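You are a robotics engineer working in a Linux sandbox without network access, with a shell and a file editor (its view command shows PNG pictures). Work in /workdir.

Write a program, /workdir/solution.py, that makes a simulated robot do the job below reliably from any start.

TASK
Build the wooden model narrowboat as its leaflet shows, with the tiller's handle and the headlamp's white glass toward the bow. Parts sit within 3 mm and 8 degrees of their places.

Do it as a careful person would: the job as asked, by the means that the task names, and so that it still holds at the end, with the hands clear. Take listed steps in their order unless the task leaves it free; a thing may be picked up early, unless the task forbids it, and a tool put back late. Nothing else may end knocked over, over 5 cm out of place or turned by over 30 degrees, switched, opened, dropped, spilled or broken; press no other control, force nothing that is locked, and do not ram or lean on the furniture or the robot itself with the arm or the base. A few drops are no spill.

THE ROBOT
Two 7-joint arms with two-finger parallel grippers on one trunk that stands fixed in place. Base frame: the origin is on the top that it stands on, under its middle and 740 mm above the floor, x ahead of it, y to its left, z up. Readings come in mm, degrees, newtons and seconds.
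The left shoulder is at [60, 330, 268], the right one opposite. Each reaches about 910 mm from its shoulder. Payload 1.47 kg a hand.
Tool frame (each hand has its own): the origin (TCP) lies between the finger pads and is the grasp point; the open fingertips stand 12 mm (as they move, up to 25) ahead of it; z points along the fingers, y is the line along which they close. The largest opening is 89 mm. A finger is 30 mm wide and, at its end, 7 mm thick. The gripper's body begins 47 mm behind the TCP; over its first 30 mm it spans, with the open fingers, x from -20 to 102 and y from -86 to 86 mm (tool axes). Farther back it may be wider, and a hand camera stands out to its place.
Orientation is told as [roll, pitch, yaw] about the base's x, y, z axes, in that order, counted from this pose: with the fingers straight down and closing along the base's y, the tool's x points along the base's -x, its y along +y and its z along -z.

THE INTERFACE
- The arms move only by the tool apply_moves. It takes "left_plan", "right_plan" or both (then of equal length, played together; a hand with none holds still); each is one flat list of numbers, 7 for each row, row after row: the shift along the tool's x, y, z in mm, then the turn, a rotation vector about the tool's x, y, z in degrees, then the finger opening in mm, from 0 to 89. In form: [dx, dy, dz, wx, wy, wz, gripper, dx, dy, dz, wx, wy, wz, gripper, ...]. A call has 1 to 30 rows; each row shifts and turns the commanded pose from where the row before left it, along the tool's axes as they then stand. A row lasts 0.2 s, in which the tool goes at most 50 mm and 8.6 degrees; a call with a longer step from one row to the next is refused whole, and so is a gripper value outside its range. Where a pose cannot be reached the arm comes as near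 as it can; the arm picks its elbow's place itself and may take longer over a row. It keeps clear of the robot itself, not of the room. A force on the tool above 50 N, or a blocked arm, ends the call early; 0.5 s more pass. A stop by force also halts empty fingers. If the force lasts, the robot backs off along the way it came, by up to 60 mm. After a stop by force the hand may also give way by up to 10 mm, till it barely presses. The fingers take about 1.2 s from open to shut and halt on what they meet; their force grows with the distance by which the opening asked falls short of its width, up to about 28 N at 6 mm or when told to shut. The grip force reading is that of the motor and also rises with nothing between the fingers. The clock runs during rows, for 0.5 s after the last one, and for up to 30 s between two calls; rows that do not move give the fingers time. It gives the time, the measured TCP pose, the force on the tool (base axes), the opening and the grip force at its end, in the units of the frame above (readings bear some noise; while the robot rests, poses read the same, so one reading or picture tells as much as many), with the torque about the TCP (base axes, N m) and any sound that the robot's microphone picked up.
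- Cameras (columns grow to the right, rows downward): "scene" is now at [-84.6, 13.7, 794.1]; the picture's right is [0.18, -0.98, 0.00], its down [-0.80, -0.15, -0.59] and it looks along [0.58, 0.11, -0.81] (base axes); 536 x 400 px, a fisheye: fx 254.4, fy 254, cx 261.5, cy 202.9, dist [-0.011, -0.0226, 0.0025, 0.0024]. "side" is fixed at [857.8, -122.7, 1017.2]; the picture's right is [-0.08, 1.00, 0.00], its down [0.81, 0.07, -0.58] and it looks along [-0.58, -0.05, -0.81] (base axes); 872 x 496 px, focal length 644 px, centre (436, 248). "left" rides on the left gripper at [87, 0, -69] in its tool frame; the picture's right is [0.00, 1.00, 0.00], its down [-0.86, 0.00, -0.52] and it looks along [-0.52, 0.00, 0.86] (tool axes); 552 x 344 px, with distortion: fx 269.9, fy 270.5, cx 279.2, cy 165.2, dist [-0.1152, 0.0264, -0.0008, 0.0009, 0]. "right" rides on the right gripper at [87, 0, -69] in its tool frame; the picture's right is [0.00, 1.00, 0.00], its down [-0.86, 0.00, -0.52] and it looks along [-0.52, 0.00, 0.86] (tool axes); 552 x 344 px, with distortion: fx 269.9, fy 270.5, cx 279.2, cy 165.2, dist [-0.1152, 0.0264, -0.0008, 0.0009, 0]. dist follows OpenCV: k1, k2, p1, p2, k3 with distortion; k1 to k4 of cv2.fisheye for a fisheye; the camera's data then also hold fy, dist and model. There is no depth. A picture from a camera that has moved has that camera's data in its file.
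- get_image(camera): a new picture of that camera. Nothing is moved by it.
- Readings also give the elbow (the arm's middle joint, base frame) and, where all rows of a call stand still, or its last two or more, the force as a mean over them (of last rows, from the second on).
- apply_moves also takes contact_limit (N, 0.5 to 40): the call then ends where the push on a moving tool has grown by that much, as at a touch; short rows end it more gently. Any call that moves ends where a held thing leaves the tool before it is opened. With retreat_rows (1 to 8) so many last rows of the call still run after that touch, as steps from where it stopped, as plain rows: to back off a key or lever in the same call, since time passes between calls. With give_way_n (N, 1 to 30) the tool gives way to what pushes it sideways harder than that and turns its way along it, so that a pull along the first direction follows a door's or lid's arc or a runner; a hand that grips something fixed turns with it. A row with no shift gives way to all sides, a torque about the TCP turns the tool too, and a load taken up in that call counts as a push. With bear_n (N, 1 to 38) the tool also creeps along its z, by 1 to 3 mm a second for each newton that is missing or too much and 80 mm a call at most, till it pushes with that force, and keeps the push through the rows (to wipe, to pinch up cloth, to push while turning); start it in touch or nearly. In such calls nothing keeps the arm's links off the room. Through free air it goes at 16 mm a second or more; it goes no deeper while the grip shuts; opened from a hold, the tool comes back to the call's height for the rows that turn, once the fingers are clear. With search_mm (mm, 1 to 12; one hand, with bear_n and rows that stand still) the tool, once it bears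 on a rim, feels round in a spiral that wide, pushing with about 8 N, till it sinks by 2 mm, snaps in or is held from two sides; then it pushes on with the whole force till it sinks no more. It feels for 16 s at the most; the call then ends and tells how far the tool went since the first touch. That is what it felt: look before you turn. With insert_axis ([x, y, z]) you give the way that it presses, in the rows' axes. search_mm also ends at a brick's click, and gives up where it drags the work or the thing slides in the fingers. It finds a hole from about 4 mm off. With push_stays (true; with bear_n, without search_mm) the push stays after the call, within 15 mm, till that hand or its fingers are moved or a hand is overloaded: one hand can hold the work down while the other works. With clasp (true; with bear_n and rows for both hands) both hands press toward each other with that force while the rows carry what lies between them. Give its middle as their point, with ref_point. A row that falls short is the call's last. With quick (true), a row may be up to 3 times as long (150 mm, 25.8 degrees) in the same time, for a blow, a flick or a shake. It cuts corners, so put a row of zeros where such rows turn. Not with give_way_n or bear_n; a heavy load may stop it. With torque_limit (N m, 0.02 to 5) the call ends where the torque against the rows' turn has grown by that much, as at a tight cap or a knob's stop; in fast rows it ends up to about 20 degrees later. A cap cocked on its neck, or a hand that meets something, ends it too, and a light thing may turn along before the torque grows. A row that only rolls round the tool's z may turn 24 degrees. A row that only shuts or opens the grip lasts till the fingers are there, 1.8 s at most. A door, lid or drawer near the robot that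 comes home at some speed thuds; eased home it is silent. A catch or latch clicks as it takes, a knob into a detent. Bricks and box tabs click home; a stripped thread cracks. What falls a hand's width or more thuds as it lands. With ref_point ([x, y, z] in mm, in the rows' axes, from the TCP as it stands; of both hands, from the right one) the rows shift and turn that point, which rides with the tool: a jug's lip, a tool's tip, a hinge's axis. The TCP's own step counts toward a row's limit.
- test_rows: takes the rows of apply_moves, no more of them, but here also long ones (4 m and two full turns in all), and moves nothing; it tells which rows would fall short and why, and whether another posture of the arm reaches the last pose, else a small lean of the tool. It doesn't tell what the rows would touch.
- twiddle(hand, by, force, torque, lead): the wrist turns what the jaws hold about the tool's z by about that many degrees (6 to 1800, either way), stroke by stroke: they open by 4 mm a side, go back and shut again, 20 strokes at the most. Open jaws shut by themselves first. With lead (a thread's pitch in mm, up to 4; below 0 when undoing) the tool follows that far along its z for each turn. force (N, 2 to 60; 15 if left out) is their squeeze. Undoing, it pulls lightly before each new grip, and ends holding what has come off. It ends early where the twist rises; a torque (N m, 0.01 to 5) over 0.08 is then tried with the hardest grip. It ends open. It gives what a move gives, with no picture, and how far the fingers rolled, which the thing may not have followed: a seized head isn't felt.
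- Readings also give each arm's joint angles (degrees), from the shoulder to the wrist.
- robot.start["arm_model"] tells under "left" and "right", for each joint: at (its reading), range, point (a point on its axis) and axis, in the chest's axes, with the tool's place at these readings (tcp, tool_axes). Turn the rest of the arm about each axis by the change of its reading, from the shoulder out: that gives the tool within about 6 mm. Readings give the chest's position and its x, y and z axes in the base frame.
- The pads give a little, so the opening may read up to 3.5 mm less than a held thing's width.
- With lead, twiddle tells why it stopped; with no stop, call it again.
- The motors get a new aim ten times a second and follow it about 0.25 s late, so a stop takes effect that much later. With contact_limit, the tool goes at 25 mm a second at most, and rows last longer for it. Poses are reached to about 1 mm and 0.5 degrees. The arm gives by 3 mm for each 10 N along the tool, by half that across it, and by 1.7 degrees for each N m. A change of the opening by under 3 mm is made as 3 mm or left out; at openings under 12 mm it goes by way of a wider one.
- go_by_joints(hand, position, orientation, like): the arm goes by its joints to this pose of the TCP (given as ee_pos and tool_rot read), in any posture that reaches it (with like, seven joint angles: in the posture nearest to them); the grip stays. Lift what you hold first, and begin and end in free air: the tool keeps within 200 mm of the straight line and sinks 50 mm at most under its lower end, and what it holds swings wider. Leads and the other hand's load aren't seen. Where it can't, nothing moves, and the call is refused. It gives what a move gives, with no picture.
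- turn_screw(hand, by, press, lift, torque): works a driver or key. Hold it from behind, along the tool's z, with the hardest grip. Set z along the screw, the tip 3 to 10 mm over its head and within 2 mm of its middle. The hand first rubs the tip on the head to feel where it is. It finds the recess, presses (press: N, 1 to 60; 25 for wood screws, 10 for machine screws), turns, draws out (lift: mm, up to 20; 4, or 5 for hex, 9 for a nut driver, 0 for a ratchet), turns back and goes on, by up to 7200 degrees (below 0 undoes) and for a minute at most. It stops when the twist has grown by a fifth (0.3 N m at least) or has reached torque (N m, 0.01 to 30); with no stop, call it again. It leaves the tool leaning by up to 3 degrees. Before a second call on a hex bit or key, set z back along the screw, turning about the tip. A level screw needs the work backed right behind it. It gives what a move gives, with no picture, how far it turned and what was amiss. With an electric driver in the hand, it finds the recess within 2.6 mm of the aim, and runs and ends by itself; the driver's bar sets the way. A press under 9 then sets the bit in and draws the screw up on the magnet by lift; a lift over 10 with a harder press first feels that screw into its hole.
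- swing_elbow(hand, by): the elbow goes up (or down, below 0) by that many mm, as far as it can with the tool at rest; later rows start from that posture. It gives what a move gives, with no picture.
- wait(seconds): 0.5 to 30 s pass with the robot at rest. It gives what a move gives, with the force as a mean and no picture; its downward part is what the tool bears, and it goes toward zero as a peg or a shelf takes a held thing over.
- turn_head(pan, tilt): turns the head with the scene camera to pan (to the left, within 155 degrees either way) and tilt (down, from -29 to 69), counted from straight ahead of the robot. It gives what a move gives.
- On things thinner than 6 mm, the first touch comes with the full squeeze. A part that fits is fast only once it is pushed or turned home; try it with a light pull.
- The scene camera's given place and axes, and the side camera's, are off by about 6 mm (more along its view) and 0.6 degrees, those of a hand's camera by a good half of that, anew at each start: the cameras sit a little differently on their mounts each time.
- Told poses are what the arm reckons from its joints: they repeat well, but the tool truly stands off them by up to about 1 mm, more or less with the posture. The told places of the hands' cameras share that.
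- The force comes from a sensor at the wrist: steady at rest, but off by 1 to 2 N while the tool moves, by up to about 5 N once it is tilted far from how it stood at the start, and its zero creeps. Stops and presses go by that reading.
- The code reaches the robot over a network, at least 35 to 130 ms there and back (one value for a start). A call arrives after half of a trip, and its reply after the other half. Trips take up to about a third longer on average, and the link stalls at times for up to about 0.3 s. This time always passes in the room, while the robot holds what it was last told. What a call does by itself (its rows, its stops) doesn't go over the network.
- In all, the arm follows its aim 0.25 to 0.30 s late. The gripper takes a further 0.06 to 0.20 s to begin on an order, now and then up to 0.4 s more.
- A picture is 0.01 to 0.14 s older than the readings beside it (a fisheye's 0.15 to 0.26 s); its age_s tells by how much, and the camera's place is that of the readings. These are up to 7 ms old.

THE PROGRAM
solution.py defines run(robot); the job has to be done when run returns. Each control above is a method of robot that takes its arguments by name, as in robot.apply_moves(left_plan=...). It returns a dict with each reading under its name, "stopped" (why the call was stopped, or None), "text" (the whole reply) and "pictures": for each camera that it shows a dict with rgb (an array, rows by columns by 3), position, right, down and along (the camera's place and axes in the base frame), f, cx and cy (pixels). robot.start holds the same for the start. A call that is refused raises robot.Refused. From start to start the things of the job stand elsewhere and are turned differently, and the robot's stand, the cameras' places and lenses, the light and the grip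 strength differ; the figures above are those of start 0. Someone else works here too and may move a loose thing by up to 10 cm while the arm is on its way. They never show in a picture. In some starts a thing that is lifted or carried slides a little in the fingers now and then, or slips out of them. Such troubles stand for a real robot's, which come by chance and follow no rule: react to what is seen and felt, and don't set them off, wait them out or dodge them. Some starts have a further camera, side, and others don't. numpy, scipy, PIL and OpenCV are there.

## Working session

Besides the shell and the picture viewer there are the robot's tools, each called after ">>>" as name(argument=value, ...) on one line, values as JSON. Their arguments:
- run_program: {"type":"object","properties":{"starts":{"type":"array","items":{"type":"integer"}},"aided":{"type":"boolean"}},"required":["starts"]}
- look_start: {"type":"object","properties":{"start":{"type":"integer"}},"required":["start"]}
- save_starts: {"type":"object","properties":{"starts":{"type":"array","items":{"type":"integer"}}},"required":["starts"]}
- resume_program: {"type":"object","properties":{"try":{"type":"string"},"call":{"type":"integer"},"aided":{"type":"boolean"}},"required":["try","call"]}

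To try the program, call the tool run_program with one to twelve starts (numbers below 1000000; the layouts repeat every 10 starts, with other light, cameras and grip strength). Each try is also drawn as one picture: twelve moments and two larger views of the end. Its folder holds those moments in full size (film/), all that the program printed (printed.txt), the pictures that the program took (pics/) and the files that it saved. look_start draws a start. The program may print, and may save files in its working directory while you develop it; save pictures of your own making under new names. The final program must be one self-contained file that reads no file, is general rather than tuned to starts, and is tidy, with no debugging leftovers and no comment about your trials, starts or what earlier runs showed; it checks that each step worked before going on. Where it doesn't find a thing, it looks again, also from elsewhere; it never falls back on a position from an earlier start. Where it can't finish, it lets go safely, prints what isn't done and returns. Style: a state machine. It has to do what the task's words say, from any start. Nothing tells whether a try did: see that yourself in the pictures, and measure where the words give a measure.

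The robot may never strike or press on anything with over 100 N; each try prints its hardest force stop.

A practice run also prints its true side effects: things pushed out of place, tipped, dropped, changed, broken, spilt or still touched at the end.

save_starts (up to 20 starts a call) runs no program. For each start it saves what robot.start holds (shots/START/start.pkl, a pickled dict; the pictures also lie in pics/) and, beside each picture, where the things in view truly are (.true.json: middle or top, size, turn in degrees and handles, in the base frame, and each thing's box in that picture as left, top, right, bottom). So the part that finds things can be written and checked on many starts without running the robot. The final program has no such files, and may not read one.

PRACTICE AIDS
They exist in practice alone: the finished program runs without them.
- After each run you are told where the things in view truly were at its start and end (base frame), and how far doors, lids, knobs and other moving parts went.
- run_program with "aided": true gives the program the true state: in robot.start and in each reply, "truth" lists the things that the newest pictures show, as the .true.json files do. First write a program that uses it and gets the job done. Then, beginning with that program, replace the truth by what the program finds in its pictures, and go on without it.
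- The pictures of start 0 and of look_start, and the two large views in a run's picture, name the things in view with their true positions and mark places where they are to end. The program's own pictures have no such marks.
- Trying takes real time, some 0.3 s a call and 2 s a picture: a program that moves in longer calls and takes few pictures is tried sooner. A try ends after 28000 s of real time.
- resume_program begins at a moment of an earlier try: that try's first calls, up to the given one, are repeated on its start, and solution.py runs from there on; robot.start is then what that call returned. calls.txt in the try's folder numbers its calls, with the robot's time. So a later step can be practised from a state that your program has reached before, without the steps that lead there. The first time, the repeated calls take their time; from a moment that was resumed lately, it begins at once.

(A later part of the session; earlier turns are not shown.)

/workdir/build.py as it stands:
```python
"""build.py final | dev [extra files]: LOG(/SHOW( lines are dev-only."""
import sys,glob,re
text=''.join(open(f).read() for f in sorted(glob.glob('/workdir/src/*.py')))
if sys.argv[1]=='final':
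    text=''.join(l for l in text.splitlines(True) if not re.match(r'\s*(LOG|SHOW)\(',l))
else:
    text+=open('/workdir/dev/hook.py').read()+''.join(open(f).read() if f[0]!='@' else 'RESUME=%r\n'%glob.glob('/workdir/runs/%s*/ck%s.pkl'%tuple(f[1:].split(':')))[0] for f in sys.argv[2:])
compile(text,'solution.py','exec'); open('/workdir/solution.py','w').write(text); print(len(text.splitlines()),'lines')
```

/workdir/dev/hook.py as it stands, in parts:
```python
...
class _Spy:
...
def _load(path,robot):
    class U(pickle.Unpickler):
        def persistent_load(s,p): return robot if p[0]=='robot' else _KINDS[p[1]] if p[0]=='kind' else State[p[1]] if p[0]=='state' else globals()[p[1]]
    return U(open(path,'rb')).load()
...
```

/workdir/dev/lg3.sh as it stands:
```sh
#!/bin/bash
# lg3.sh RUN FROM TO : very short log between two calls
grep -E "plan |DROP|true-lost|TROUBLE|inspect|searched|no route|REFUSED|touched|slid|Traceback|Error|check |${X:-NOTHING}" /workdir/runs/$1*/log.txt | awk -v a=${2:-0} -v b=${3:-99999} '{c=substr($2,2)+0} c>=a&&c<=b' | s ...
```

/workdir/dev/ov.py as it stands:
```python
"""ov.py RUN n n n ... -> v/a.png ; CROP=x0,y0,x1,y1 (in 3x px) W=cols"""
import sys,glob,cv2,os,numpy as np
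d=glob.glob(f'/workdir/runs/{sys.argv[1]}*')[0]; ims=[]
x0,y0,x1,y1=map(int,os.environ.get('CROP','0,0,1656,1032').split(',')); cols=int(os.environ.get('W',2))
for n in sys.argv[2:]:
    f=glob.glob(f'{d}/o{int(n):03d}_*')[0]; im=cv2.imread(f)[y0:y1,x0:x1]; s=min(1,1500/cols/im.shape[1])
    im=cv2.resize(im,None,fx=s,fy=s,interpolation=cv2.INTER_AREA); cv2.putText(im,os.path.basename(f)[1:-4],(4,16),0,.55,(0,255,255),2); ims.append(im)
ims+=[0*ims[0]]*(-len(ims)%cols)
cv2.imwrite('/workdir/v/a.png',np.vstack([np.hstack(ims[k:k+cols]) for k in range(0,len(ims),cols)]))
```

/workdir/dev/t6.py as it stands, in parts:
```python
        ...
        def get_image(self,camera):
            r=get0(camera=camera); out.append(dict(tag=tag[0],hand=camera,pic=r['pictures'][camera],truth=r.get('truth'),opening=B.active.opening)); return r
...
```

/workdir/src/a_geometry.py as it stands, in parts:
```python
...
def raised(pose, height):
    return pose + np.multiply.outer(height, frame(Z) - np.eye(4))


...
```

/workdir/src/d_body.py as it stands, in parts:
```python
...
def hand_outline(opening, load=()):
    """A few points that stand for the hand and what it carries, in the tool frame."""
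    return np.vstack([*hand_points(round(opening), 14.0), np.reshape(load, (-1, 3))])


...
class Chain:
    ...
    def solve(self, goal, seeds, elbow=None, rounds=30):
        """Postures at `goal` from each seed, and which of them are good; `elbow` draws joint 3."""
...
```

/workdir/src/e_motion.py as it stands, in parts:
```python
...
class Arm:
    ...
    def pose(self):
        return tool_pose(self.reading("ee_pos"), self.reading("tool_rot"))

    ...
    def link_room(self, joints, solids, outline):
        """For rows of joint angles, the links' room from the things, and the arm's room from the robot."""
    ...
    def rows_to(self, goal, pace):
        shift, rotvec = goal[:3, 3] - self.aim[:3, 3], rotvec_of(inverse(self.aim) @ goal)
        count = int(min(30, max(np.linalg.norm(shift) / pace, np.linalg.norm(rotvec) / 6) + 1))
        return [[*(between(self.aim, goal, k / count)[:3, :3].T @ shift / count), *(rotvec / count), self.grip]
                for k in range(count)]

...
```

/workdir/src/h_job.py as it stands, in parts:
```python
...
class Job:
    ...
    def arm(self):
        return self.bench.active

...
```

>>> run_program(starts=[200,201,202,203,204,205,206,207,208,209], aided=true)

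```text
start 200: the program ran to its end; ended at 1542 s after 912 calls; force stops 0; side effects: none; picture: runs/031_start200/film.png
truly, at the start (base frame, mm): model hull middle [210.0, -70.0, 26.0], turned -77.0 degrees; red cabin middle [381.0, 282.0, 21.0], turned 128.0 degrees; blue cabin middle [366.0, 375.0, 17.0], turned -8.0 degrees; green cabin middle [193.0, 228.0, 21.0], turned 97.0 degrees; cabin roof middle [368.0, -77.0, 21.0], turned -82.0 degrees; model chimney middle [424.0, -538.0, 7.0], turned 30.0 degrees; model water can middle [137.0, -500.0, 10.0], turned 63.0 degrees; mushroom vent middle [375.0, -241.0, 12.0], turned -156.0 degrees; mushroom vent middle [515.0, -353.0, 12.0], turned 147.0 degrees; model life ring middle [177.0, -457.0, 5.0], turned 163.0 degrees; model tiller middle [381.0, -346.0, 6.0], turned 152.0 degrees; bow board middle [257.0, -500.0, 32.0], turned -91.0 degrees; model headlamp middle [171.0, -315.0, 18.0], turned -96.0 degrees; model boat leaflet middle [535.0, -63.0, 133.0], turned -91.0 degrees; roof rest middle [368.0, -77.0, 6.0], turned -82.0 degrees; black relay middle [620.0, -370.0, 26.0], turned 0.0 degrees
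truly, at the end (base frame, mm): model hull middle [210.0, -70.0, 26.0], turned -77.0 degrees; red cabin middle [187.0, 33.0, 63.0], turned 103.0 degrees; blue cabin middle [200.0, -27.0, 59.0], turned -77.0 degrees; green cabin middle [219.0, -110.0, 63.0], turned 103.0 degrees; cabin roof middle [206.0, -51.0, 85.0], turned -77.0 degrees; model chimney middle [182.0, 55.0, 98.0], turned -26.0 degrees; model water can middle [194.0, 3.0, 93.0], turned -20.0 degrees; mushroom vent middle [203.0, -36.0, 88.0], turned -163.0 degrees; mushroom vent middle [228.0, -150.0, 88.0], turned -162.0 degrees; model life ring middle [212.0, -78.0, 89.0], turned -64.0 degrees; model tiller middle [175.0, 88.0, 63.0], turned -77.0 degrees; bow board middle [238.0, -192.0, 58.0], turned 103.0 degrees; model headlamp middle [247.0, -228.0, 51.0], turned -77.0 degrees
Setback in CARRY: the left arm was stopped on its way: stopped in row 5 (left hand): the held thing left the tool; the commanded pose is now the measured one
Setback in ALIGN: a move of the left hand ended early: stopped in row 4 (left hand): the force on the tool changed by as much as was asked; the commanded pose now lies on the row's line, as far along as the tool got
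Setback in CARRY: the left arm was stopped on its way: stopped in row 7 (left hand): the held thing left the tool; the commanded pose is now the measured one
Setback in CARRY: the right arm was stopped on its way: stopped (right hand): the held thing left the tool; the commanded pose is now the measured one
The narrowboat is built.

start 201: the program ran to its end; ended at 1283 s after 767 calls; force stops 0; side effects: none; picture: runs/031_start201/film.png
truly, at the start (base frame, mm): model hull middle [205.0, 80.0, 26.0], turned -90.0 degrees; red cabin middle [408.0, 454.0, 21.0], turned -66.0 degrees; blue cabin middle [282.0, 543.0, 17.0], turned -70.0 degrees; green cabin middle [229.0, 377.0, 21.0], turned -15.0 degrees; cabin roof middle [322.0, 109.0, 21.0], turned 87.0 degrees; model chimney middle [97.0, -151.0, 7.0], turned 116.0 degrees; model water can middle [322.0, -56.0, 10.0], turned -78.0 degrees; mushroom vent middle [372.0, -215.0, 12.0], turned -169.0 degrees; mushroom vent middle [58.0, -229.0, 12.0], turned -53.0 degrees; model life ring middle [330.0, -410.0, 5.0], turned 158.0 degrees; model tiller middle [367.0, -281.0, 6.0], turned 168.0 degrees; bow board middle [207.0, -379.0, 32.0], turned -92.0 degrees; model headlamp middle [110.0, -41.0, 18.0], turned 164.0 degrees; model boat leaflet middle [489.0, 127.0, 133.0], turned -92.0 degrees; black relay middle [570.0, -220.0, 26.0], turned 0.0 degrees; large orange fuse middle [624.0, -165.0, 23.0], turned -90.0 degrees
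truly, at the end (base frame, mm): model hull middle [205.0, 80.0, 26.0], turned -90.0 degrees; red cabin middle [205.0, 185.0, 63.0], turned -90.0 degrees; blue cabin middle [205.0, 124.0, 59.0], turned -90.0 degrees; green cabin middle [205.0, 39.0, 63.0], turned -90.0 degrees; cabin roof middle [205.0, 100.0, 85.0], turned -90.0 degrees; model chimney middle [205.0, 208.0, 98.0], turned 53.0 degrees; model water can middle [205.0, 156.0, 93.0], turned -39.0 degrees; mushroom vent middle [205.0, 116.0, 88.0], turned -126.0 degrees; mushroom vent middle [204.0, -1.0, 88.0], turned -130.0 degrees; model life ring middle [205.0, 72.0, 89.0], turned -124.0 degrees; model tiller middle [205.0, 242.0, 63.0], turned -90.0 degrees; bow board middle [205.0, -45.0, 58.0], turned 90.0 degrees; model headlamp middle [205.0, -82.0, 51.0], turned -90.0 degrees
The narrowboat is built.

start 202: the program ran to its end; ended at 1635 s after 936 calls; force stops 2, the hardest at 60 N; side effects: none; picture: runs/031_start202/film.png
truly, at the start (base frame, mm): model hull middle [264.0, -89.0, 26.0], turned -91.0 degrees; red cabin middle [445.0, 209.0, 21.0], turned -177.0 degrees; blue cabin middle [117.0, -11.0, 17.0], turned -24.0 degrees; green cabin middle [212.0, 222.0, 21.0], turned -92.0 degrees; cabin roof middle [376.0, -31.0, 21.0], turned -86.0 degrees; model chimney middle [104.0, -197.0, 7.0], turned -145.0 degrees; model water can middle [345.0, -296.0, 10.0], turned -167.0 degrees; mushroom vent middle [159.0, -467.0, 12.0], turned -51.0 degrees; mushroom vent middle [174.0, -398.0, 12.0], turned 112.0 degrees; model life ring middle [420.0, -318.0, 5.0], turned -89.0 degrees; model tiller middle [265.0, -587.0, 6.0], turned 173.0 degrees; bow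 board middle [255.0, -503.0, 32.0], turned -90.0 degrees; model headlamp middle [123.0, -568.0, 18.0], turned 8.0 degrees; model boat leaflet middle [543.0, -50.0, 133.0], turned -91.0 degrees; roof rest middle [376.0, -31.0, 6.0], turned -86.0 degrees
truly, at the end (base frame, mm): model hull middle [264.0, -89.0, 26.0], turned -91.0 degrees; red cabin middle [265.0, 16.0, 63.0], turned -91.0 degrees; blue cabin middle [264.0, -45.0, 59.0], turned -90.0 degrees; green cabin middle [264.0, -130.0, 63.0], turned -90.0 degrees; cabin roof middle [264.0, -69.0, 85.0], turned -90.0 degrees; model chimney middle [265.0, 39.0, 98.0], turned 55.0 degrees; model water can middle [264.0, -13.0, 93.0], turned -142.0 degrees; mushroom vent middle [265.0, -53.0, 88.0], turned -103.0 degrees; mushroom vent middle [265.0, -171.0, 88.0], turned 98.0 degrees; model life ring middle [265.0, -97.0, 89.0], turned -37.0 degrees; model tiller middle [265.0, 73.0, 63.0], turned -91.0 degrees; bow board middle [263.0, -214.0, 58.0], turned 89.0 degrees; model headlamp middle [263.0, -252.0, 51.0], turned -91.0 degrees
Setback in CARRY: the left arm was stopped on its way: stopped in row 1 (left hand): the held thing left the tool; the commanded pose is now the measured one
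Setback in CARRY: the right arm was stopped on its way: stopped in row 5 (right hand): the held thing left the tool; the commanded pose is now the measured one
Setback in GRASP: a move of the right hand ended early: fell short
Setback in CARRY: the right arm was stopped on its way: stopped in row 2 (right hand): the force on the tool passed its limit at 50 N (the readings are from after the stop); the commanded pose is now the measured one
Setback in CARRY: the right arm was stopped on its way: stopped in row 2 (right hand): the force on the tool passed its limit at 60 N (the readings are from after the stop); the commanded pose is now the measured one
Setback in GRASP: a move of the right hand ended early: fell short
Setback in CARRY: there is no way to carry the vent
Setback in CARRY: there is no way to carry the vent
The narrowboat is built.

start 203: the program ran to its end; ended at 1384 s after 824 calls; force stops 0; side effects: none; picture: runs/031_start203/film.png
truly, at the start (base frame, mm): model hull middle [245.0, 16.0, 26.0], turned -90.0 degrees; red cabin middle [104.0, 174.0, 21.0], turned -101.0 degrees; blue cabin middle [394.0, 355.0, 17.0], turned 5.0 degrees; green cabin middle [518.0, 343.0, 21.0], turned -83.0 degrees; cabin roof middle [357.0, 16.0, 21.0], turned -85.0 degrees; model chimney middle [126.0, 91.0, 7.0], turned -35.0 degrees; model water can middle [459.0, -222.0, 10.0], turned -149.0 degrees; mushroom vent middle [421.0, -265.0, 12.0], turned -6.0 degrees; mushroom vent middle [388.0, -147.0, 12.0], turned 55.0 degrees; model life ring middle [182.0, -284.0, 5.0], turned -169.0 degrees; model tiller middle [348.0, -187.0, 6.0], turned -154.0 degrees; bow board middle [255.0, -403.0, 32.0], turned -90.0 degrees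; model headlamp middle [83.0, -133.0, 18.0], turned 80.0 degrees; model boat leaflet middle [526.0, 38.0, 133.0], turned -92.0 degrees; roof rest middle [357.0, 16.0, 6.0], turned -85.0 degrees; peg board middle [290.0, -325.0, 8.0], turned -90.0 degrees
truly, at the end (base frame, mm): model hull middle [245.0, 15.0, 26.0], turned -90.0 degrees; red cabin middle [245.0, 120.0, 63.0], turned 90.0 degrees; blue cabin middle [245.0, 59.0, 59.0], turned -90.0 degrees; green cabin middle [245.0, -26.0, 63.0], turned -90.0 degrees; cabin roof middle [245.0, 35.0, 85.0], turned -89.0 degrees; model chimney middle [244.0, 142.0, 98.0], turned 48.0 degrees; model water can middle [244.0, 91.0, 93.0], turned -36.0 degrees; mushroom vent middle [245.0, 50.0, 88.0], turned 45.0 degrees; mushroom vent middle [246.0, -66.0, 88.0], turned 80.0 degrees; model life ring middle [245.0, 8.0, 89.0], turned -110.0 degrees; model tiller middle [244.0, 177.0, 63.0], turned -90.0 degrees; bow board middle [246.0, -109.0, 58.0], turned -90.0 degrees; model headlamp middle [245.0, -147.0, 51.0], turned -90.0 degrees
Setback in GRASP: the fingers did not shut squarely on the green cabin
Setback in GRASP: the fingers met something at the life ring
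The narrowboat is built.

start 204: the program ran to its end; ended at 1228 s after 743 calls; force stops 0; side effects: none; picture: runs/031_start204/film.png
truly, at the start (base frame, mm): model hull middle [256.0, 29.0, 26.0], turned -90.0 degrees; red cabin middle [481.0, 340.0, 21.0], turned 77.0 degrees; blue cabin middle [283.0, 466.0, 17.0], turned 102.0 degrees; green cabin middle [253.0, 339.0, 21.0], turned 158.0 degrees; cabin roof middle [389.0, 68.0, 21.0], turned -86.0 degrees; model chimney middle [99.0, -64.0, 7.0], turned 63.0 degrees; model water can middle [408.0, -383.0, 10.0], turned -41.0 degrees; mushroom vent middle [135.0, -9.0, 12.0], turned -157.0 degrees; mushroom vent middle [387.0, -144.0, 12.0], turned 20.0 degrees; model life ring middle [310.0, -328.0, 5.0], turned 50.0 degrees; model tiller middle [460.0, -235.0, 6.0], turned 176.0 degrees; bow board middle [162.0, -416.0, 32.0], turned -104.0 degrees; model headlamp middle [382.0, -215.0, 18.0], turned -153.0 degrees; model boat leaflet middle [547.0, 44.0, 133.0], turned -90.0 degrees; roof rest middle [389.0, 68.0, 6.0], turned -86.0 degrees; grey relay middle [620.0, -360.0, 26.0], turned 0.0 degrees
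truly, at the end (base frame, mm): model hull middle [256.0, 29.0, 26.0], turned -90.0 degrees; red cabin middle [256.0, 134.0, 63.0], turned 90.0 degrees; blue cabin middle [256.0, 73.0, 59.0], turned 90.0 degrees; green cabin middle [256.0, -13.0, 63.0], turned 90.0 degrees; cabin roof middle [256.0, 49.0, 85.0], turned -90.0 degrees; model chimney middle [256.0, 156.0, 98.0], turned 55.0 degrees; model water can middle [256.0, 105.0, 93.0], turned -37.0 degrees; mushroom vent middle [256.0, 64.0, 88.0], turned 167.0 degrees; mushroom vent middle [257.0, -52.0, 88.0], turned 48.0 degrees; model life ring middle [256.0, 21.0, 89.0], turned 84.0 degrees; model tiller middle [256.0, 191.0, 63.0], turned -90.0 degrees; bow board middle [256.0, -96.0, 58.0], turned 90.0 degrees; model headlamp middle [256.0, -134.0, 51.0], turned -90.0 degrees
The narrowboat is built.

start 205: the program ran to its end; ended at 1206 s after 741 calls; force stops 0; side effects: none; picture: runs/031_start205/film.png
truly, at the start (base frame, mm): model hull middle [245.0, 113.0, 26.0], turned -93.0 degrees; red cabin middle [405.0, 516.0, 21.0], turned 45.0 degrees; blue cabin middle [354.0, 367.0, 17.0], turned -3.0 degrees; green cabin middle [204.0, 464.0, 21.0], turned -147.0 degrees; cabin roof middle [379.0, 137.0, 21.0], turned -87.0 degrees; model chimney middle [438.0, -181.0, 7.0], turned -54.0 degrees; model water can middle [84.0, -128.0, 10.0], turned 81.0 degrees; mushroom vent middle [24.0, 81.0, 12.0], turned -145.0 degrees; mushroom vent middle [497.0, -288.0, 12.0], turned 9.0 degrees; model life ring middle [241.0, -182.0, 21.0], turned -177.0 degrees; model tiller middle [522.0, -153.0, 6.0], turned 47.0 degrees; bow board middle [255.0, -303.0, 32.0],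 turned -90.0 degrees; model headlamp middle [384.0, -52.0, 18.0], turned -93.0 degrees; model boat leaflet middle [528.0, 140.0, 133.0], turned -89.0 degrees; roof rest middle [379.0, 137.0, 6.0], turned -87.0 degrees; black relay middle [620.0, -170.0, 26.0], turned 0.0 degrees
truly, at the end (base frame, mm): model hull middle [245.0, 113.0, 26.0], turned -93.0 degrees; red cabin middle [251.0, 219.0, 63.0], turned -93.0 degrees; blue cabin middle [248.0, 157.0, 59.0], turned -93.0 degrees; green cabin middle [243.0, 72.0, 63.0], turned 87.0 degrees; cabin roof middle [246.0, 134.0, 85.0], turned -93.0 degrees; model chimney middle [253.0, 241.0, 98.0], turned 67.0 degrees; model water can middle [249.0, 189.0, 93.0], turned -116.0 degrees; mushroom vent middle [247.0, 149.0, 88.0], turned 164.0 degrees; mushroom vent middle [240.0, 33.0, 88.0], turned 104.0 degrees; model life ring middle [245.0, 106.0, 89.0], turned 167.0 degrees; model tiller middle [254.0, 274.0, 63.0], turned -93.0 degrees; bow board middle [239.0, -12.0, 58.0], turned -93.0 degrees; model headlamp middle [237.0, -49.0, 51.0], turned -93.0 degrees
Setback in RELEASE: a move of the right hand ended early: fell short
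The narrowboat is built.

start 206: the program ran to its end; ended at 1336 s after 800 calls; force stops 0; side effects: none; picture: runs/031_start206/film.png
truly, at the start (base frame, mm): model hull middle [255.0, -70.0, 26.0], turned -90.0 degrees; red cabin middle [124.0, 88.0, 21.0], turned -46.0 degrees; blue cabin middle [224.0, 403.0, 17.0], turned -101.0 degrees; green cabin middle [275.0, 256.0, 21.0], turned -36.0 degrees; cabin roof middle [369.0, -33.0, 21.0], turned -92.0 degrees; model chimney middle [411.0, -426.0, 7.0], turned 66.0 degrees; model water can middle [523.0, -311.0, 10.0], turned -152.0 degrees; mushroom vent middle [477.0, -459.0, 12.0], turned -146.0 degrees; mushroom vent middle [45.0, -476.0, 12.0], turned 81.0 degrees; model life ring middle [367.0, -444.0, 15.0], turned 85.0 degrees; model tiller middle [403.0, -288.0, 6.0], turned 81.0 degrees; bow board middle [255.0, -503.0, 32.0], turned -90.0 degrees; model headlamp middle [172.0, -461.0, 18.0], turned -152.0 degrees; model boat leaflet middle [531.0, -22.0, 133.0], turned -90.0 degrees; peg board middle [290.0, -425.0, 8.0], turned -90.0 degrees; grey relay middle [620.0, -460.0, 26.0], turned 0.0 degrees
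truly, at the end (base frame, mm): model hull middle [255.0, -70.0, 26.0], turned -90.0 degrees; red cabin middle [255.0, 35.0, 63.0], turned -90.0 degrees; blue cabin middle [255.0, -26.0, 59.0], turned 90.0 degrees; green cabin middle [255.0, -112.0, 63.0], turned -90.0 degrees; cabin roof middle [255.0, -50.0, 85.0], turned -90.0 degrees; model chimney middle [255.0, 57.0, 98.0], turned -57.0 degrees; model water can middle [254.0, 5.0, 93.0], turned -159.0 degrees; mushroom vent middle [254.0, -35.0, 88.0], turned -69.0 degrees; mushroom vent middle [255.0, -152.0, 88.0], turned -169.0 degrees; model life ring middle [255.0, -78.0, 89.0], turned -145.0 degrees; model tiller middle [255.0, 91.0, 63.0], turned -90.0 degrees; bow board middle [255.0, -195.0, 58.0], turned 90.0 degrees; model headlamp middle [255.0, -233.0, 51.0], turned -90.0 degrees
The narrowboat is built.

start 207: the program ran to its end; ended at 1585 s after 912 calls; force stops 0; side effects: none; picture: runs/031_start207/film.png
truly, at the start (base frame, mm): model hull middle [224.0, 27.0, 26.0], turned -93.0 degrees; red cabin middle [462.0, 328.0, 21.0], turned -78.0 degrees; blue cabin middle [465.0, 478.0, 17.0], turned -59.0 degrees; green cabin middle [207.0, 373.0, 21.0], turned 109.0 degrees; cabin roof middle [367.0, 62.0, 21.0], turned -92.0 degrees; model chimney middle [403.0, -146.0, 7.0], turned -126.0 degrees; model water can middle [296.0, -140.0, 10.0], turned 101.0 degrees; mushroom vent middle [494.0, -330.0, 12.0], turned 108.0 degrees; mushroom vent middle [87.0, -160.0, 12.0], turned -63.0 degrees; model life ring middle [396.0, -466.0, 5.0], turned -127.0 degrees; model tiller middle [390.0, -258.0, 6.0], turned 129.0 degrees; bow board middle [229.0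, -441.0, 32.0], turned -86.0 degrees; model headlamp middle [475.0, -215.0, 18.0], turned 39.0 degrees; model boat leaflet middle [534.0, 34.0, 133.0], turned -92.0 degrees; roof rest middle [367.0, 62.0, 6.0], turned -92.0 degrees; peg board middle [259.0, -360.0, 8.0], turned -86.0 degrees
truly, at the end (base frame, mm): model hull middle [224.0, 27.0, 26.0], turned -93.0 degrees; red cabin middle [231.0, 131.0, 63.0], turned 87.0 degrees; blue cabin middle [227.0, 70.0, 59.0], turned -93.0 degrees; green cabin middle [221.0, -15.0, 63.0], turned -93.0 degrees; cabin roof middle [225.0, 46.0, 85.0], turned -94.0 degrees; model chimney middle [232.0, 153.0, 98.0], turned 67.0 degrees; model water can middle [229.0, 101.0, 93.0], turned -115.0 degrees; mushroom vent middle [218.0, -55.0, 88.0], turned 163.0 degrees; mushroom vent middle [226.0, 61.0, 88.0], turned -39.0 degrees; model life ring middle [223.0, 19.0, 89.0], turned -43.0 degrees; model tiller middle [234.0, 188.0, 63.0], turned -94.0 degrees; bow board middle [216.0, -98.0, 58.0], turned -93.0 degrees; model headlamp middle [215.0, -135.0, 51.0], turned -93.0 degrees
Setback in GRASP: the fingers met something at the green cabin
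Setback in CARRY: the right arm was stopped on its way: stopped in row 6 (right hand): the held thing left the tool; the commanded pose is now the measured one
The narrowboat is built.

start 208: the program ran to its end; ended at 2028 s after 1093 calls; force stops 0; side effects: none; picture: runs/031_start208/film.png
truly, at the start (base frame, mm): model hull middle [269.0, 189.0, 26.0], turned -89.0 degrees; red cabin middle [63.0, 129.0, 21.0], turned -58.0 degrees; blue cabin middle [343.0, 479.0, 17.0], turned 27.0 degrees; green cabin middle [136.0, 507.0, 21.0], turned 78.0 degrees; cabin roof middle [372.0, 137.0, 21.0], turned -89.0 degrees; model chimney middle [546.0, -305.0, 7.0], turned -52.0 degrees; model water can middle [488.0, -176.0, 10.0], turned 137.0 degrees; mushroom vent middle [406.0, -153.0, 12.0], turned 50.0 degrees; mushroom vent middle [161.0, -283.0, 12.0], turned 82.0 degrees; model life ring middle [184.0, -230.0, 5.0], turned -154.0 degrees; model tiller middle [227.0, -44.0, 6.0], turned -113.0 degrees; bow board middle [257.0, -287.0, 32.0], turned -92.0 degrees; model headlamp middle [88.0, -234.0, 18.0], turned 120.0 degrees; model boat leaflet middle [541.0, 151.0, 133.0], turned -91.0 degrees; roof rest middle [372.0, 137.0, 6.0], turned -89.0 degrees; peg board middle [294.0, -210.0, 8.0], turned -92.0 degrees
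truly, at the end (base frame, mm): model hull middle [265.0, 192.0, 26.0], turned -89.0 degrees; red cabin middle [264.0, 297.0, 63.0], turned -89.0 degrees; blue cabin middle [264.0, 236.0, 59.0], turned -89.0 degrees; green cabin middle [266.0, 151.0, 63.0], turned -89.0 degrees; cabin roof middle [265.0, 212.0, 85.0], turned -89.0 degrees; model chimney middle [263.0, 320.0, 98.0], turned -52.0 degrees; model water can middle [264.0, 268.0, 93.0], turned 144.0 degrees; mushroom vent middle [265.0, 228.0, 88.0], turned 94.0 degrees; mushroom vent middle [266.0, 110.0, 88.0], turned 76.0 degrees; model life ring middle [265.0, 185.0, 89.0], turned -120.0 degrees; model tiller middle [262.0, 353.0, 63.0], turned -89.0 degrees; bow board middle [267.0, 67.0, 58.0], turned -89.0 degrees; model headlamp middle [88.0, -234.0, 18.0], turned 120.0 degrees
Setback in CARRY: the right arm was stopped on its way: stopped in row 5 (right hand): the held thing left the tool; the commanded pose is now the measured one
Not done: headlamp

start 209: the program ran to its end; ended at 1342 s after 775 calls; force stops 0; side effects: none; picture: runs/031_start209/film.png
truly, at the start (base frame, mm): model hull middle [205.0, -20.0, 26.0], turned -90.0 degrees; red cabin middle [246.0, 258.0, 21.0], turned -45.0 degrees; blue cabin middle [76.0, 204.0, 17.0], turned 38.0 degrees; green cabin middle [382.0, 304.0, 21.0], turned -46.0 degrees; cabin roof middle [330.0, -19.0, 21.0], turned -92.0 degrees; model chimney middle [106.0, -80.0, 7.0], turned 135.0 degrees; model water can middle [351.0, -330.0, 10.0], turned -108.0 degrees; mushroom vent middle [384.0, -478.0, 12.0], turned -173.0 degrees; mushroom vent middle [322.0, -267.0, 12.0], turned -142.0 degrees; model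 life ring middle [289.0, -181.0, 5.0], turned 108.0 degrees; model tiller middle [105.0, -217.0, 6.0], turned 85.0 degrees; bow board middle [179.0, -446.0, 32.0], turned -87.0 degrees; model headlamp middle [376.0, -380.0, 18.0], turned 88.0 degrees; model boat leaflet middle [483.0, -7.0, 133.0], turned -88.0 degrees; roof rest middle [330.0, -19.0, 6.0], turned -92.0 degrees; grey relay middle [570.0, -410.0, 26.0], turned 0.0 degrees
truly, at the end (base frame, mm): model hull middle [205.0, -20.0, 26.0], turned -90.0 degrees; red cabin middle [205.0, 85.0, 63.0], turned -90.0 degrees; blue cabin middle [205.0, 24.0, 59.0], turned 90.0 degrees; green cabin middle [205.0, -62.0, 63.0], turned -90.0 degrees; cabin roof middle [204.0, -1.0, 85.0], turned -90.0 degrees; model chimney middle [204.0, 107.0, 98.0], turned -111.0 degrees; model water can middle [204.0, 55.0, 93.0], turned -34.0 degrees; mushroom vent middle [204.0, -102.0, 88.0], turned -81.0 degrees; mushroom vent middle [204.0, 15.0, 88.0], turned -146.0 degrees; model life ring middle [204.0, -28.0, 89.0], turned 134.0 degrees; model tiller middle [205.0, 141.0, 63.0], turned -90.0 degrees; bow board middle [205.0, -145.0, 58.0], turned 90.0 degrees; model headlamp middle [205.0, -182.0, 51.0], turned -90.0 degrees
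Setback in SURVEY: the right camera's views of the hull do not agree
The narrowboat is built.
```

```bash
cd /workdir; grep -E "inspect|stock|true-lost.*lamp|TROUBLE" runs/031_start208/log.txt | sed -E 's/^ *[0-9]+ //; s/([0-9])\.[0-9]+/\1/g' | cut -c1-130 | head -60
```

```text
c104 inspect [372 136 20] roof 3 roof@[372 136 20]t0m0
c116 inspect [406 -146 12] water can 3 vent@[405 -153 11]t3m0
c130 inspect [486 -174 12] water can 3 water can@[487 -176 10]t91m0
c140 inspect [256 -281 28] bow board 3 bow board@[256 -287 30]t3m0
c163 inspect [185 -227 12] life ring 3 life ring@[184 -230 5]t1m0
c179 inspect [84 -241 12] headlamp 3 headlamp@[87 -232 18]t2m0
c194 inspect [158 -279 12] vent 3 vent@[161 -282 11]t0m0
c207 inspect [228 -31 12] tiller 3 tiller@[227 -44 6]t89m0
c228 inspect [548 -300 12] chimney 3 chimney@[545 -305 8]t89m0
c228 stock 15 missing ()
c467 TROUBLE the right arm was stopped on its way: stopped in row 5 (right hand): the held thing left the tool; the commanded pose
c494 inspect [530 -139 12] water can 3 water can@[530 -141 11]t92m0
c494 stock (water can@[530 -141 11]t92m0) missing ()
c773   true-lost model headlamp [88 -234 18] hull [421 -186 16] tilt 0 yaw 120
c793 inspect [78 -232 12] headlamp 3 headlamp@[87 -232 18]t1m0
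c793 stock (headlamp@[87 -232 18]t1m0) missing ()
c822 inspect [78 -233 12] headlamp 3 headlamp@[87 -232 18]t1m0
c822 stock (headlamp@[87 -232 18]t1m0) missing ()
c855 inspect [78 -233 12] headlamp 3 headlamp@[87 -232 18]t1m0
c855 stock (headlamp@[87 -232 18]t1m0) missing ()
c887 inspect [78 -232 12] headlamp 3 headlamp@[87 -232 18]t1m0
c887 stock (headlamp@[87 -232 18]t1m0) missing ()
c918 inspect [79 -232 12] headlamp 3 headlamp@[87 -232 18]t1m0
c918 stock (headlamp@[87 -232 18]t1m0) missing ()
c948 inspect [78 -232 12] headlamp 3 headlamp@[87 -232 18]t1m0
c948 stock (headlamp@[87 -232 18]t1m0) missing ()
c981 inspect [78 -232 12] headlamp 3 headlamp@[87 -232 18]t1m0
c981 stock (headlamp@[87 -232 18]t1m0) missing ()
c1015 inspect [78 -232 12] headlamp 3 headlamp@[87 -232 18]t1m0
c1015 stock (headlamp@[87 -232 18]t1m0) missing ()
c1047 inspect [78 -233 12] headlamp 3 headlamp@[87 -232 18]t1m0
c1047 stock (headlamp@[87 -232 18]t1m0) missing ()
```

```bash
cd /workdir && W=140 dev/lg3.sh 031_start202 400 800 | grep -v -E "^c[0-9]+ (check)" | head -50
```

```text
c422 plan can@[344 256 10]t88m0.0 left 74 seat 20 15 76
c457 plan vent@[174 -398 12]t2m0.9 left 60 seat 20 45 44
c471 TROUBLE left arm was stopped on its way: stopped in row 1 (left hand): left tool
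c477 REFUSED go_by_joints it found no way there; nothing moved left [17 -48 -3.5 8.0 -2.8 128 -161] [38 -17 0.1 31 6.9 105 -140] [-164 12 -5
c492 true-lost vent [159 -467 12] hull [379 -102 11] tilt 0 yaw -51
c492 true-lost vent [156 -329 8.0] hull [241 -106 8.0] tilt 59 yaw 130
c507 inspect [156 -332 12] vent 3 vent@[156 -328 8.9]t57m0.9
c507 plan vent@[159 -467 13]t10m0.8 right 71 seat 20 30 40
c524 TROUBLE right arm was stopped on its way: stopped in row 5 (right hand): left tool
c531 true-lost vent [394 -222 8.0] hull [133 130 7.5] tilt 59 yaw -63
c545 inspect [392 -220 12] vent 3 vent@[395 -222 9.4]t60m0.8
c545 plan vent@[156 -328 8.9]t57m0.9 right 187 detour 22 60 60
c557 TROUBLE a move right hand ended early: fell short
c561 REFUSED go_by_joints it found no way there; nothing moved right [58 12 -56 151 7.5 82 171] [-164 11 -5.8 40 1.7 128 -0.8] [53 26 -49 15
c562 TROUBLE right arm was stopped on its way: FORCE
c566 REFUSED go_by_joints it found no way there; nothing moved right [58 12 -56 151 7.5 82 171] [-164 11 -5.8 40 1.7 128 -0.8] [53 27 -48 14
c567 TROUBLE right arm was stopped on its way: FORCE
c578 true-lost vent [156 -326 8.0] hull [238 -106 8.0] tilt 59 yaw 136
c591 inspect [158 -329 12] vent 3 vent@[156 -326 8.6]t58m0.9
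c591 plan vent@[395 -222 9.4]t60m0.8 right 59 seat 20 0.0 59
c619 plan vent@[156 -326 8.6]t58m0.9 right 186 detour 21 60 60
c632 TROUBLE a move right hand ended early: fell short
c641 REFUSED go_by_joints it found no way there; nothing moved right [-58 11 56 152 -6.7 82 -171] [-164 11 -5.9 40 1.7 128 -0.8] [-51 14 53 
c642 REFUSED apply_moves row 1 steps farther than a row can; nothing moved None [0.0] [-164 11 -5.9 40 1.7 128 -0.8] [-51 14 53 149 -16 86 -
c642 TROUBLE there is no way to carry vent
c657 REFUSED go_by_joints it found no way there; nothing moved right [-58 11 56 152 -6.7 82 -171] [-164 11 -6.0 40 1.7 128 -0.8] [-69 17 64 
c665 REFUSED go_by_joints it found no way there; nothing moved right [-58 11 56 152 -6.7 82 -171] [-164 11 -6.1 40 1.7 128 -0.9] [-59 11 57 
c665 TROUBLE there is no way to carry vent
c676 true-lost vent [265 -53 88] hull [-35 -0.0 87] tilt 0 yaw -104
c676 true-lost vent [171 -321 8.0] hull [232 -93 7.7] tilt 59 yaw 134
c691 inspect [171 -324 12] vent 3 vent@[171 -320 8.8]t61m0.9
c691 plan vent@[171 -320 8.8]t61m0.9 right 80 seat 20 60 0.0
c732 plan ring@[420 -318 6.0]t1m0.7 right 63 seat 33 15 14
c762 plan tiller@[265 -587 7.8]t90m0.8 right 105 detour 12 0.0 0.0
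c789 plan tiller@[480 -420 9.1]t90m0.0 right 69 seat 12 60 29
```

```bash
cd /workdir && awk '{c=substr($2,2)+0} c>=745&&c<=805' runs/031_start208/log.txt | grep -v shown | cut -c1-170 | head -30; echo; awk '{c=substr($2,2)+0} c>=545&&c<=570' runs/031_start202/log.txt | grep -v shown | cut -c1-330; sed -n '552,568p' runs/031_start202/calls.txt | cut -c1-200
```

```text
 1072 c745 == CARRY bow board t=1273
 1078 c751 == ALIGN bow board t=1285
 1079 c753   true-held [0.42 -0.06 -0.97] tool [0.08 -0.42 0.97] tilt 0 1.87 yaw -88.00 91.29
 1079 c753 held 0.75 [-0.10 -0.78 -0.06] [0.10 -0.84 -0.39] 
 1079 c753 boat 0.81 363 <265.48 192.02 0.45 | 0.13 -0.09 -88.86>
 1082 c757   true-held [-1.03 -0.28 -0.95] tool [0.22 1.04 0.95] tilt 3 0.40 yaw -89.00 91.21
 1082 c757 held 0.69 [-0.15 -0.74 -0.12] [0.14 -0.53 -0.53] 
 1083 c757 boat 0.78 568 <265.65 192.08 0.51 | 0.28 -0.10 -88.95>
 1083 c757 == INSERT bow board t=1291
 1084 c759 after settle [-0.54 -0.71 11.43] 0.28
 1085 c760   stopped apply_moves stopped in row 9 (left hand): the force on the tool changed by as much as was asked; the commanded pose now lies on the row's line, as fa
 1085 c760 descended [-0.45 -0.55 1.23] [-0.40 0.80 0.60]
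 1087 c761   stopped apply_moves stopped in row 5 (left hand): the force on the tool changed by as much as was asked; the commanded pose now lies on the row's line, as fa
 1087 c761 pushed [-0.01 -0.46 1.03] [-0.50 0.20 0.30]
 1087 c761 == RELEASE bow board t=1298
 1088 c763 == CHECK bow board t=1301
 1089 c765 boat 0.75 440 <265.36 191.62 0.72 | 0.02 -0.26 -88.77>
 1089 c765 examine bow board 1 0.87 (0.84 1.15)
 1089 c765 check [0.06 -0.23 -0.30] (0.58 1.46)
 1089 c765 == CHOOSE bow board t=1302
 1089 c765 == CHOOSE bow board t=1302
 1089 c765 == PLAN headlamp t=1302
 1096 c765 plan headlamp@[87.20 -232.60 18.30]t2m0.70 left 88.20 seat 15.80 30.00 29.85
 1096 c765 == APPROACH headlamp t=1302
 1098 c767 == GRASP headlamp t=1312
 1099 c769 sight 0.39 [87.65 -234.21 17.94] (1.72 1.39)
 1099 c769 == CHOOSE headlamp t=1313
 1100 c769 == SEARCH headlamp t=1313
 1104 c773   true-lost model headlamp [88.00 -234.00 18.00] hull [421.75 -186.43 16.74] tilt 0 yaw 120.00
 1139 c793 inspect [78.68 -232.90 12.00] headlamp 3 headlamp@[87.10 -232.70 18.30]t1m0.62

  877 c545 inspect [392.33 -220.86 12.00] vent 3 vent@[395.20 -222.00 9.40]t60m0.89
  877 c545 stock (vent@[156.90 -328.60 8.90]t57m0.91 vent@[395.20 -222.00 9.40]t60m0.89) missing ()
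  877 c545 == CHOOSE vent t=971
  877 c545 == PLAN vent t=971
  915 c545 plan vent@[156.90 -328.60 8.90]t57m0.91 right 187.28 detour 22.42 60.00 60.00
  915 c545 == APPROACH vent t=971
  924 c549 == GRASP vent t=998
  925 c551 sight 0.94 [157.04 -328.17 7.32] (0.95 2.07)
  928 c555 sight 0.74 [157.57 -328.14 8.29] (1.11 1.16)
  928 c556 shut 19.50 22.42 [0.00 -0.10 1.90]
  929 c557 TROUBLE a move of the right hand ended early: fell short
  929 c557 == RECOVER vent t=1006
  930 c559 == CARRY vent t=1009
  931 c561   REFUSED go_by_joints it found no way there; nothing moved right [58.73 12.56 -56.66 151.51 7.59 82.34 171.21] [-164.10 11.90 -5.80 40.10 1.70 128.10 -0.80] [53.80 26.30 -49.20 150.00 17.60 76.40 162.40]
  932 c562   stopped apply_moves stopped in row 2 (right hand): the force on the tool passed its limit at 50 N (the readings are from after the stop); the commanded pose is now the measured one
  932 c562 TROUBLE the right arm was stopped on its way: stopped in row 2 (right hand): the force on the tool passed its limit at 50 N (the readings are from after the stop); the commanded pose is now the measured one
  932 c562 == RECOVER vent t=1011
  934 c564 == CARRY vent t=1015
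  934 c566   REFUSED go_by_joints it found no way there; nothing moved right [58.73 12.56 -56.66 151.51 7.59 82.34 171.21] [-164.10 11.90 -5.80 40.10 1.70 128.10 -0.80] [53.10 27.30 -48.50 149.20 17.80 77.20 161.90]
  935 c567   stopped apply_moves stopped in row 2 (right hand): the force on the tool passed its limit at 60 N (the readings are from after the stop); the commanded pose is now the measured one
  935 c567 TROUBLE the right arm was stopped on its way: stopped in row 2 (right hand): the force on the tool passed its limit at 60 N (the readings are from after the stop); the commanded pose is now the measured one
  935 c567 == RECOVER vent t=1017
  937 c569   stopped apply_moves stopped in row 1 (right hand): the force on the tool changed by as much as was asked; the commanded pose now lies on the row's line, as far along as the tool got
552 1002.7 s apply_moves
553 1003.8 s wait
554 1003.9 s get_image
555 1005.5 s apply_moves
556 1006.4 s apply_moves
557 1008.5 s wait
558 1009.4 s apply_moves
559 1010.2 s apply_moves
560 1011.4 s apply_moves
561 1013.5 s wait
562 1014.6 s apply_moves
563 1015.5 s apply_moves
564 1016.6 s apply_moves
565 1018.7 s wait
566 1019.9 s apply_moves
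567 1021.1 s apply_moves
568 1023.0 s apply_moves
```

```bash
cd /workdir && ls runs/031_start202/ck5[0-9][0-9].pkl; grep -n "sight 0.39" -A1 runs/031_start208/log.txt | head -2; cat > dev/s4.py <<'E'
def run(robot):
    robot=_Spy(robot); job,state,_N[0]=_load(glob_ck,robot); _J[:]=[job,state]; arm=job.bench.arms[1]
    r=robot.wait(seconds=0.5); arm.readings.update(r); arm.aim=arm.pose; arm.grip=0
    print(arm.pose.round(2),arm.joints,arm.link_room(arm.joints,[],hand_outline(20)))
    goal=raised(arm.pose,45); j=arm.joints
    for h in (10,20,30,45):
        j=arm.chain.solve(raised(arm.pose,h),j,rounds=8)[0][0]; print(h,j.round(),arm.link_room(j,[],hand_outline(20)).round())
    rows=arm.rows_to(goal,10); plan=[float(x) for row in rows for x in row]
    print(robot.test_rows(right_plan=plan))
    r=robot.apply_moves(right_plan=plan); print(' / '.join(l for l in r['text'].splitlines() if not l.startswith('left')))
    r=robot.apply_moves(right_plan=[0.]*7); print(r['right_ee_pos'],r['right_tool_rot'])
    r=robot.apply_moves(right_plan=[0,0,-10,0,0,0,0.]); print(r['right_ee_pos'],r['right_tool_rot'],r['right_contact_force'])
    from PIL import Image
    Image.fromarray(robot.get_image(camera='scene')['pictures']['scene']['rgb']).save('sc.png')
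glob_ck='/workdir/runs/031_start202/ck545.pkl'
E
python build.py dev dev/s4.py
```

```text
runs/031_start202/ck507.pkl
runs/031_start202/ck527.pkl
runs/031_start202/ck545.pkl
runs/031_start202/ck571.pkl
runs/031_start202/ck591.pkl
494: 1099 c769 sight 0.39 [87.65 -234.21 17.94] (1.72 1.39)
495- 1099 c769   shown o106
2742 lines
```

>>> resume_program(try="031_start202", call=555, aided=true)

```text
start 202: the program ran to its end; ended at 1009 s after 6 calls; force stops 0; side effects: model vent2 is still touched; picture: runs/032_start202/film.png
truly, at the start (base frame, mm): model hull middle [264.0, -89.0, 26.0], turned -91.0 degrees; red cabin middle [445.0, 209.0, 21.0], turned -177.0 degrees; blue cabin middle [117.0, -11.0, 17.0], turned -24.0 degrees; green cabin middle [212.0, 222.0, 21.0], turned -92.0 degrees; cabin roof middle [376.0, -31.0, 21.0], turned -86.0 degrees; model chimney middle [104.0, -197.0, 7.0], turned -145.0 degrees; model water can middle [345.0, -296.0, 10.0], turned -167.0 degrees; mushroom vent middle [159.0, -467.0, 12.0], turned -51.0 degrees; mushroom vent middle [174.0, -398.0, 12.0], turned 112.0 degrees; model life ring middle [420.0, -318.0, 5.0], turned -89.0 degrees; model tiller middle [265.0, -587.0, 6.0], turned 173.0 degrees; bow board middle [255.0, -503.0, 32.0], turned -90.0 degrees; model headlamp middle [123.0, -568.0, 18.0], turned 8.0 degrees; model boat leaflet middle [543.0, -50.0, 133.0], turned -91.0 degrees; roof rest middle [376.0, -31.0, 6.0], turned -86.0 degrees
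truly, at the end (base frame, mm): model hull middle [264.0, -89.0, 26.0], turned -91.0 degrees; red cabin middle [265.0, 16.0, 63.0], turned -91.0 degrees; blue cabin middle [264.0, -45.0, 59.0], turned -90.0 degrees; green cabin middle [264.0, -130.0, 63.0], turned -90.0 degrees; cabin roof middle [264.0, -69.0, 85.0], turned -90.0 degrees; model chimney middle [265.0, 39.0, 98.0], turned 55.0 degrees; model water can middle [264.0, -13.0, 93.0], turned -142.0 degrees; mushroom vent middle [412.0, -221.0, 8.0], turned 11.0 degrees; mushroom vent middle [164.0, -327.0, 12.0], turned 131.0 degrees; model life ring middle [420.0, -318.0, 5.0], turned -89.0 degrees; model tiller middle [265.0, -587.0, 6.0], turned 173.0 degrees; bow board middle [255.0, -503.0, 32.0], turned -90.0 degrees; model headlamp middle [123.0, -568.0, 18.0], turned 8.0 degrees; peg board middle [290.0, -425.0, 8.0], turned -90.0 degrees; roof rest middle [376.0, -31.0, 6.0], turned -86.0 degrees; black relay middle [620.0, -370.0, 26.0], turned 0.0 degrees
 34.0], 'yaw': -90.0, 'tilt': 0, 'foot_top_z': [42.0, 76.0]}, {'name': 'green cabin', 'centre': [264.0, -130.0, 63.0], 'size': [119.0, 56.0, 42.0], 'yaw': -90.0, 'tilt': 0, 'foot_top_z': [42.0, 84.0]}, {'name': 'cabin roof', 'centre': [264.0, -69.0, 85.0], 'size': [245.0, 58.0, 17.0], 'yaw': -90.0, 'tilt': 0, 'foot_top_z': [76.0, 93.0]}, {'name': 'model chimney', 'centre': [265.0, 39.0, 98.0], 'size': [14.0, 14.0, 44.0], 'yaw': 55.0, 'tilt': 0, 'foot_top_z': [77.0, 120.0]}, {'name': 'model water can', 'centre': [264.0, -13.0, 93.0], 'size': [21.0, 21.0, 34.0], 'yaw': -142.0, 'tilt': 0, 'foot_top_z': [77.0, 110.0]}, {'name': 'mushroom vent', 'centre': [412.0, -221.0, 8.0], 'size': [20.0, 20.0, 23.0], 'yaw': 11.0, 'tilt': 59, 'foot_top_z': [-10.0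, 26.0]}, {'name': 'mushroom vent', 'centre': [156.0, -326.0, 8.0], 'size': [20.0, 20.0, 23.0], 'yaw': 131.0, 'tilt': 55, 'foot_top_z': [-8.0, 24.0]}, {'name': 'model life ring', 'centre': [420.0, -318.0, 5.0], 'size': [33.0, 33.0, 9.0], 'yaw': -89.0, 'tilt': 0, 'foot_top_z': [0.0, 9.0]}, {'name': 'model tiller', 'centre': [265.0, -587.0, 6.0], 'size': [34.0, 12.0, 59.0], 'yaw': 173.0, 'tilt': 90, 'foot_top_z': [0.0, 12.0]}, {'name': 'bow board', 'centre': [255.0, -503.0, 32.0], 'size': [8.0, 52.0, 49.0], 'yaw': -90.0, 'tilt': 0, 'foot_top_z': [7.0, 56.0]}, {'name': 'model headlamp', 'centre': [123.0, -568.0, 18.0], 'size': [15.0, 16.0, 36.0], 'yaw': 8.0, 'tilt': 0, 'foot_top_z': [0.0, 36.0]}, {'name': 'peg board', 'centre': [290.0, -425.0, 8.0], 'size': [210.0, 140.0, 16.0], 'yaw': -90.0, 'tilt': 0, 'foot_top_z': [0.0, 16.0]}, {'name': 'roof rest', 'centre': [376.0, -31.0, 6.0], 'size': [162.0, 60.0, 12.0], 'yaw': -86.0, 'tilt': 0, 'foot_top_z': [0.0, 12.0]}], 'pictures': {}}
time: 1007.6 / right_ee_pos: [168.8, -328.5, 29.4] / right_tool_rot: [0.3, 60.1, -0.8] / right_contact_force: [0.0, 0.1, 3.2] / right_moment: [0.0, -0.03, 0.03] / right_opening: 19.5 / right_grasp_force: 21.1 / right_joint angles: [53.9, 26.2, -49.1, 150.1, 17.6, 76.3, 162.5] / right_elbow: [186.2, -223.9, 516.0] / right hand out of reach, approached as far as the arm can: row 1 (row 1: the arm would meet the robot's body; short by 9.0 mm and 0.0 degrees) / right joints allow a turn about the tool's z of: [0.0, 0.0] / chest position: [0.1, -0.2, 268.1] / chest axes: [[1.0, 0.0, 0.0], [0.0, 1.0, 0.0], [0.0, 0.0, 1.0]] / head pan, tilt: [-23.8, 62.8]
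[168.8, -328.5, 29.4] [0.3, 60.1, -0.8]
[177.6, -329.2, 33.1] [0.1, 60.0, -1.0] [-0.2, 0.0, 0.3]
```

```bash
cd /workdir && cut -c1-420 runs/032_start202/printed.txt | head -12; python dev/ov.py 031_start208 106 && python - <<'E'
import cv2
a=cv2.imread('/workdir/v/a.png')[:, :750]; b=cv2.imread('/workdir/runs/032_start202/sc.png'); b=cv2.resize(b,None,fx=a.shape[0]/b.shape[0],fy=a.shape[0]/b.shape[0],interpolation=cv2.INTER_CUBIC)
c=cv2.imread('/workdir/runs/031_start208/o106_sight.jpg')[250:250+a.shape[0],600:1100]
import numpy as np
cv2.imwrite('/workdir/v/a.png',np.hstack([c,b[:a.shape[0]]]))
E
```

```text
[[-5.000e-01  2.000e-02 -8.700e-01  1.688e+02]
 [ 1.000e-02  1.000e+00  2.000e-02 -3.285e+02]
 [ 8.700e-01  0.000e+00 -5.000e-01  2.940e+01]
 [ 0.000e+00  0.000e+00  0.000e+00  1.000e+00]] [ 53.9  26.2 -49.1 150.1  17.6  76.3 162.5] [8.23998282]
10 [ 55.  24. -51. 151.  16.  78. 164.] [8.]
20 [ 56.  21. -53. 151.  14.  79. 166.] [6.]
30 [ 58.  18. -55. 151.  12.  80. 168.] [6.]
45 [ 60.  13. -58. 151.   8.  83. 171.] [7.]
{'stopped': None, 'text': "right hand would fall short: row 1, 2, 3, 4, 5 (row 1: the arm would meet the robot's body; short by 9.0 mm and 0.0 degrees; no clear posture reaches the last pose from here)", 'right hand would fall short': "row 1, 2, 3, 4, 5 (row 1: the arm would meet the robot's body; short by 9.0 mm and 0.0 degrees; no clear posture reaches the last pose from here)", 'truth': [{'name': 'model hull', 'ce
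time: 1007.6 / right_ee_pos: [168.8, -328.5, 29.4] / right_tool_rot: [0.3, 60.1, -0.8] / right_contact_force: [0.0, 0.1, 3.2] / right_moment: [0.0, -0.03, 0.03] / right_opening: 19.5 / right_grasp_force: 21.1 / right_joint angles: [53.9, 26.2, -49.1, 150.1, 17.6, 76.3, 162.5] / right_elbow: [186.2, -223.9, 516.0] / right hand out of reach, approached as far as the arm can: row 1 (row 1: the arm would meet the robot's
[168.8, -328.5, 29.4] [0.3, 60.1, -0.8]
[177.6, -329.2, 33.1] [0.1, 60.0, -1.0] [-0.2, 0.0, 0.3]
```

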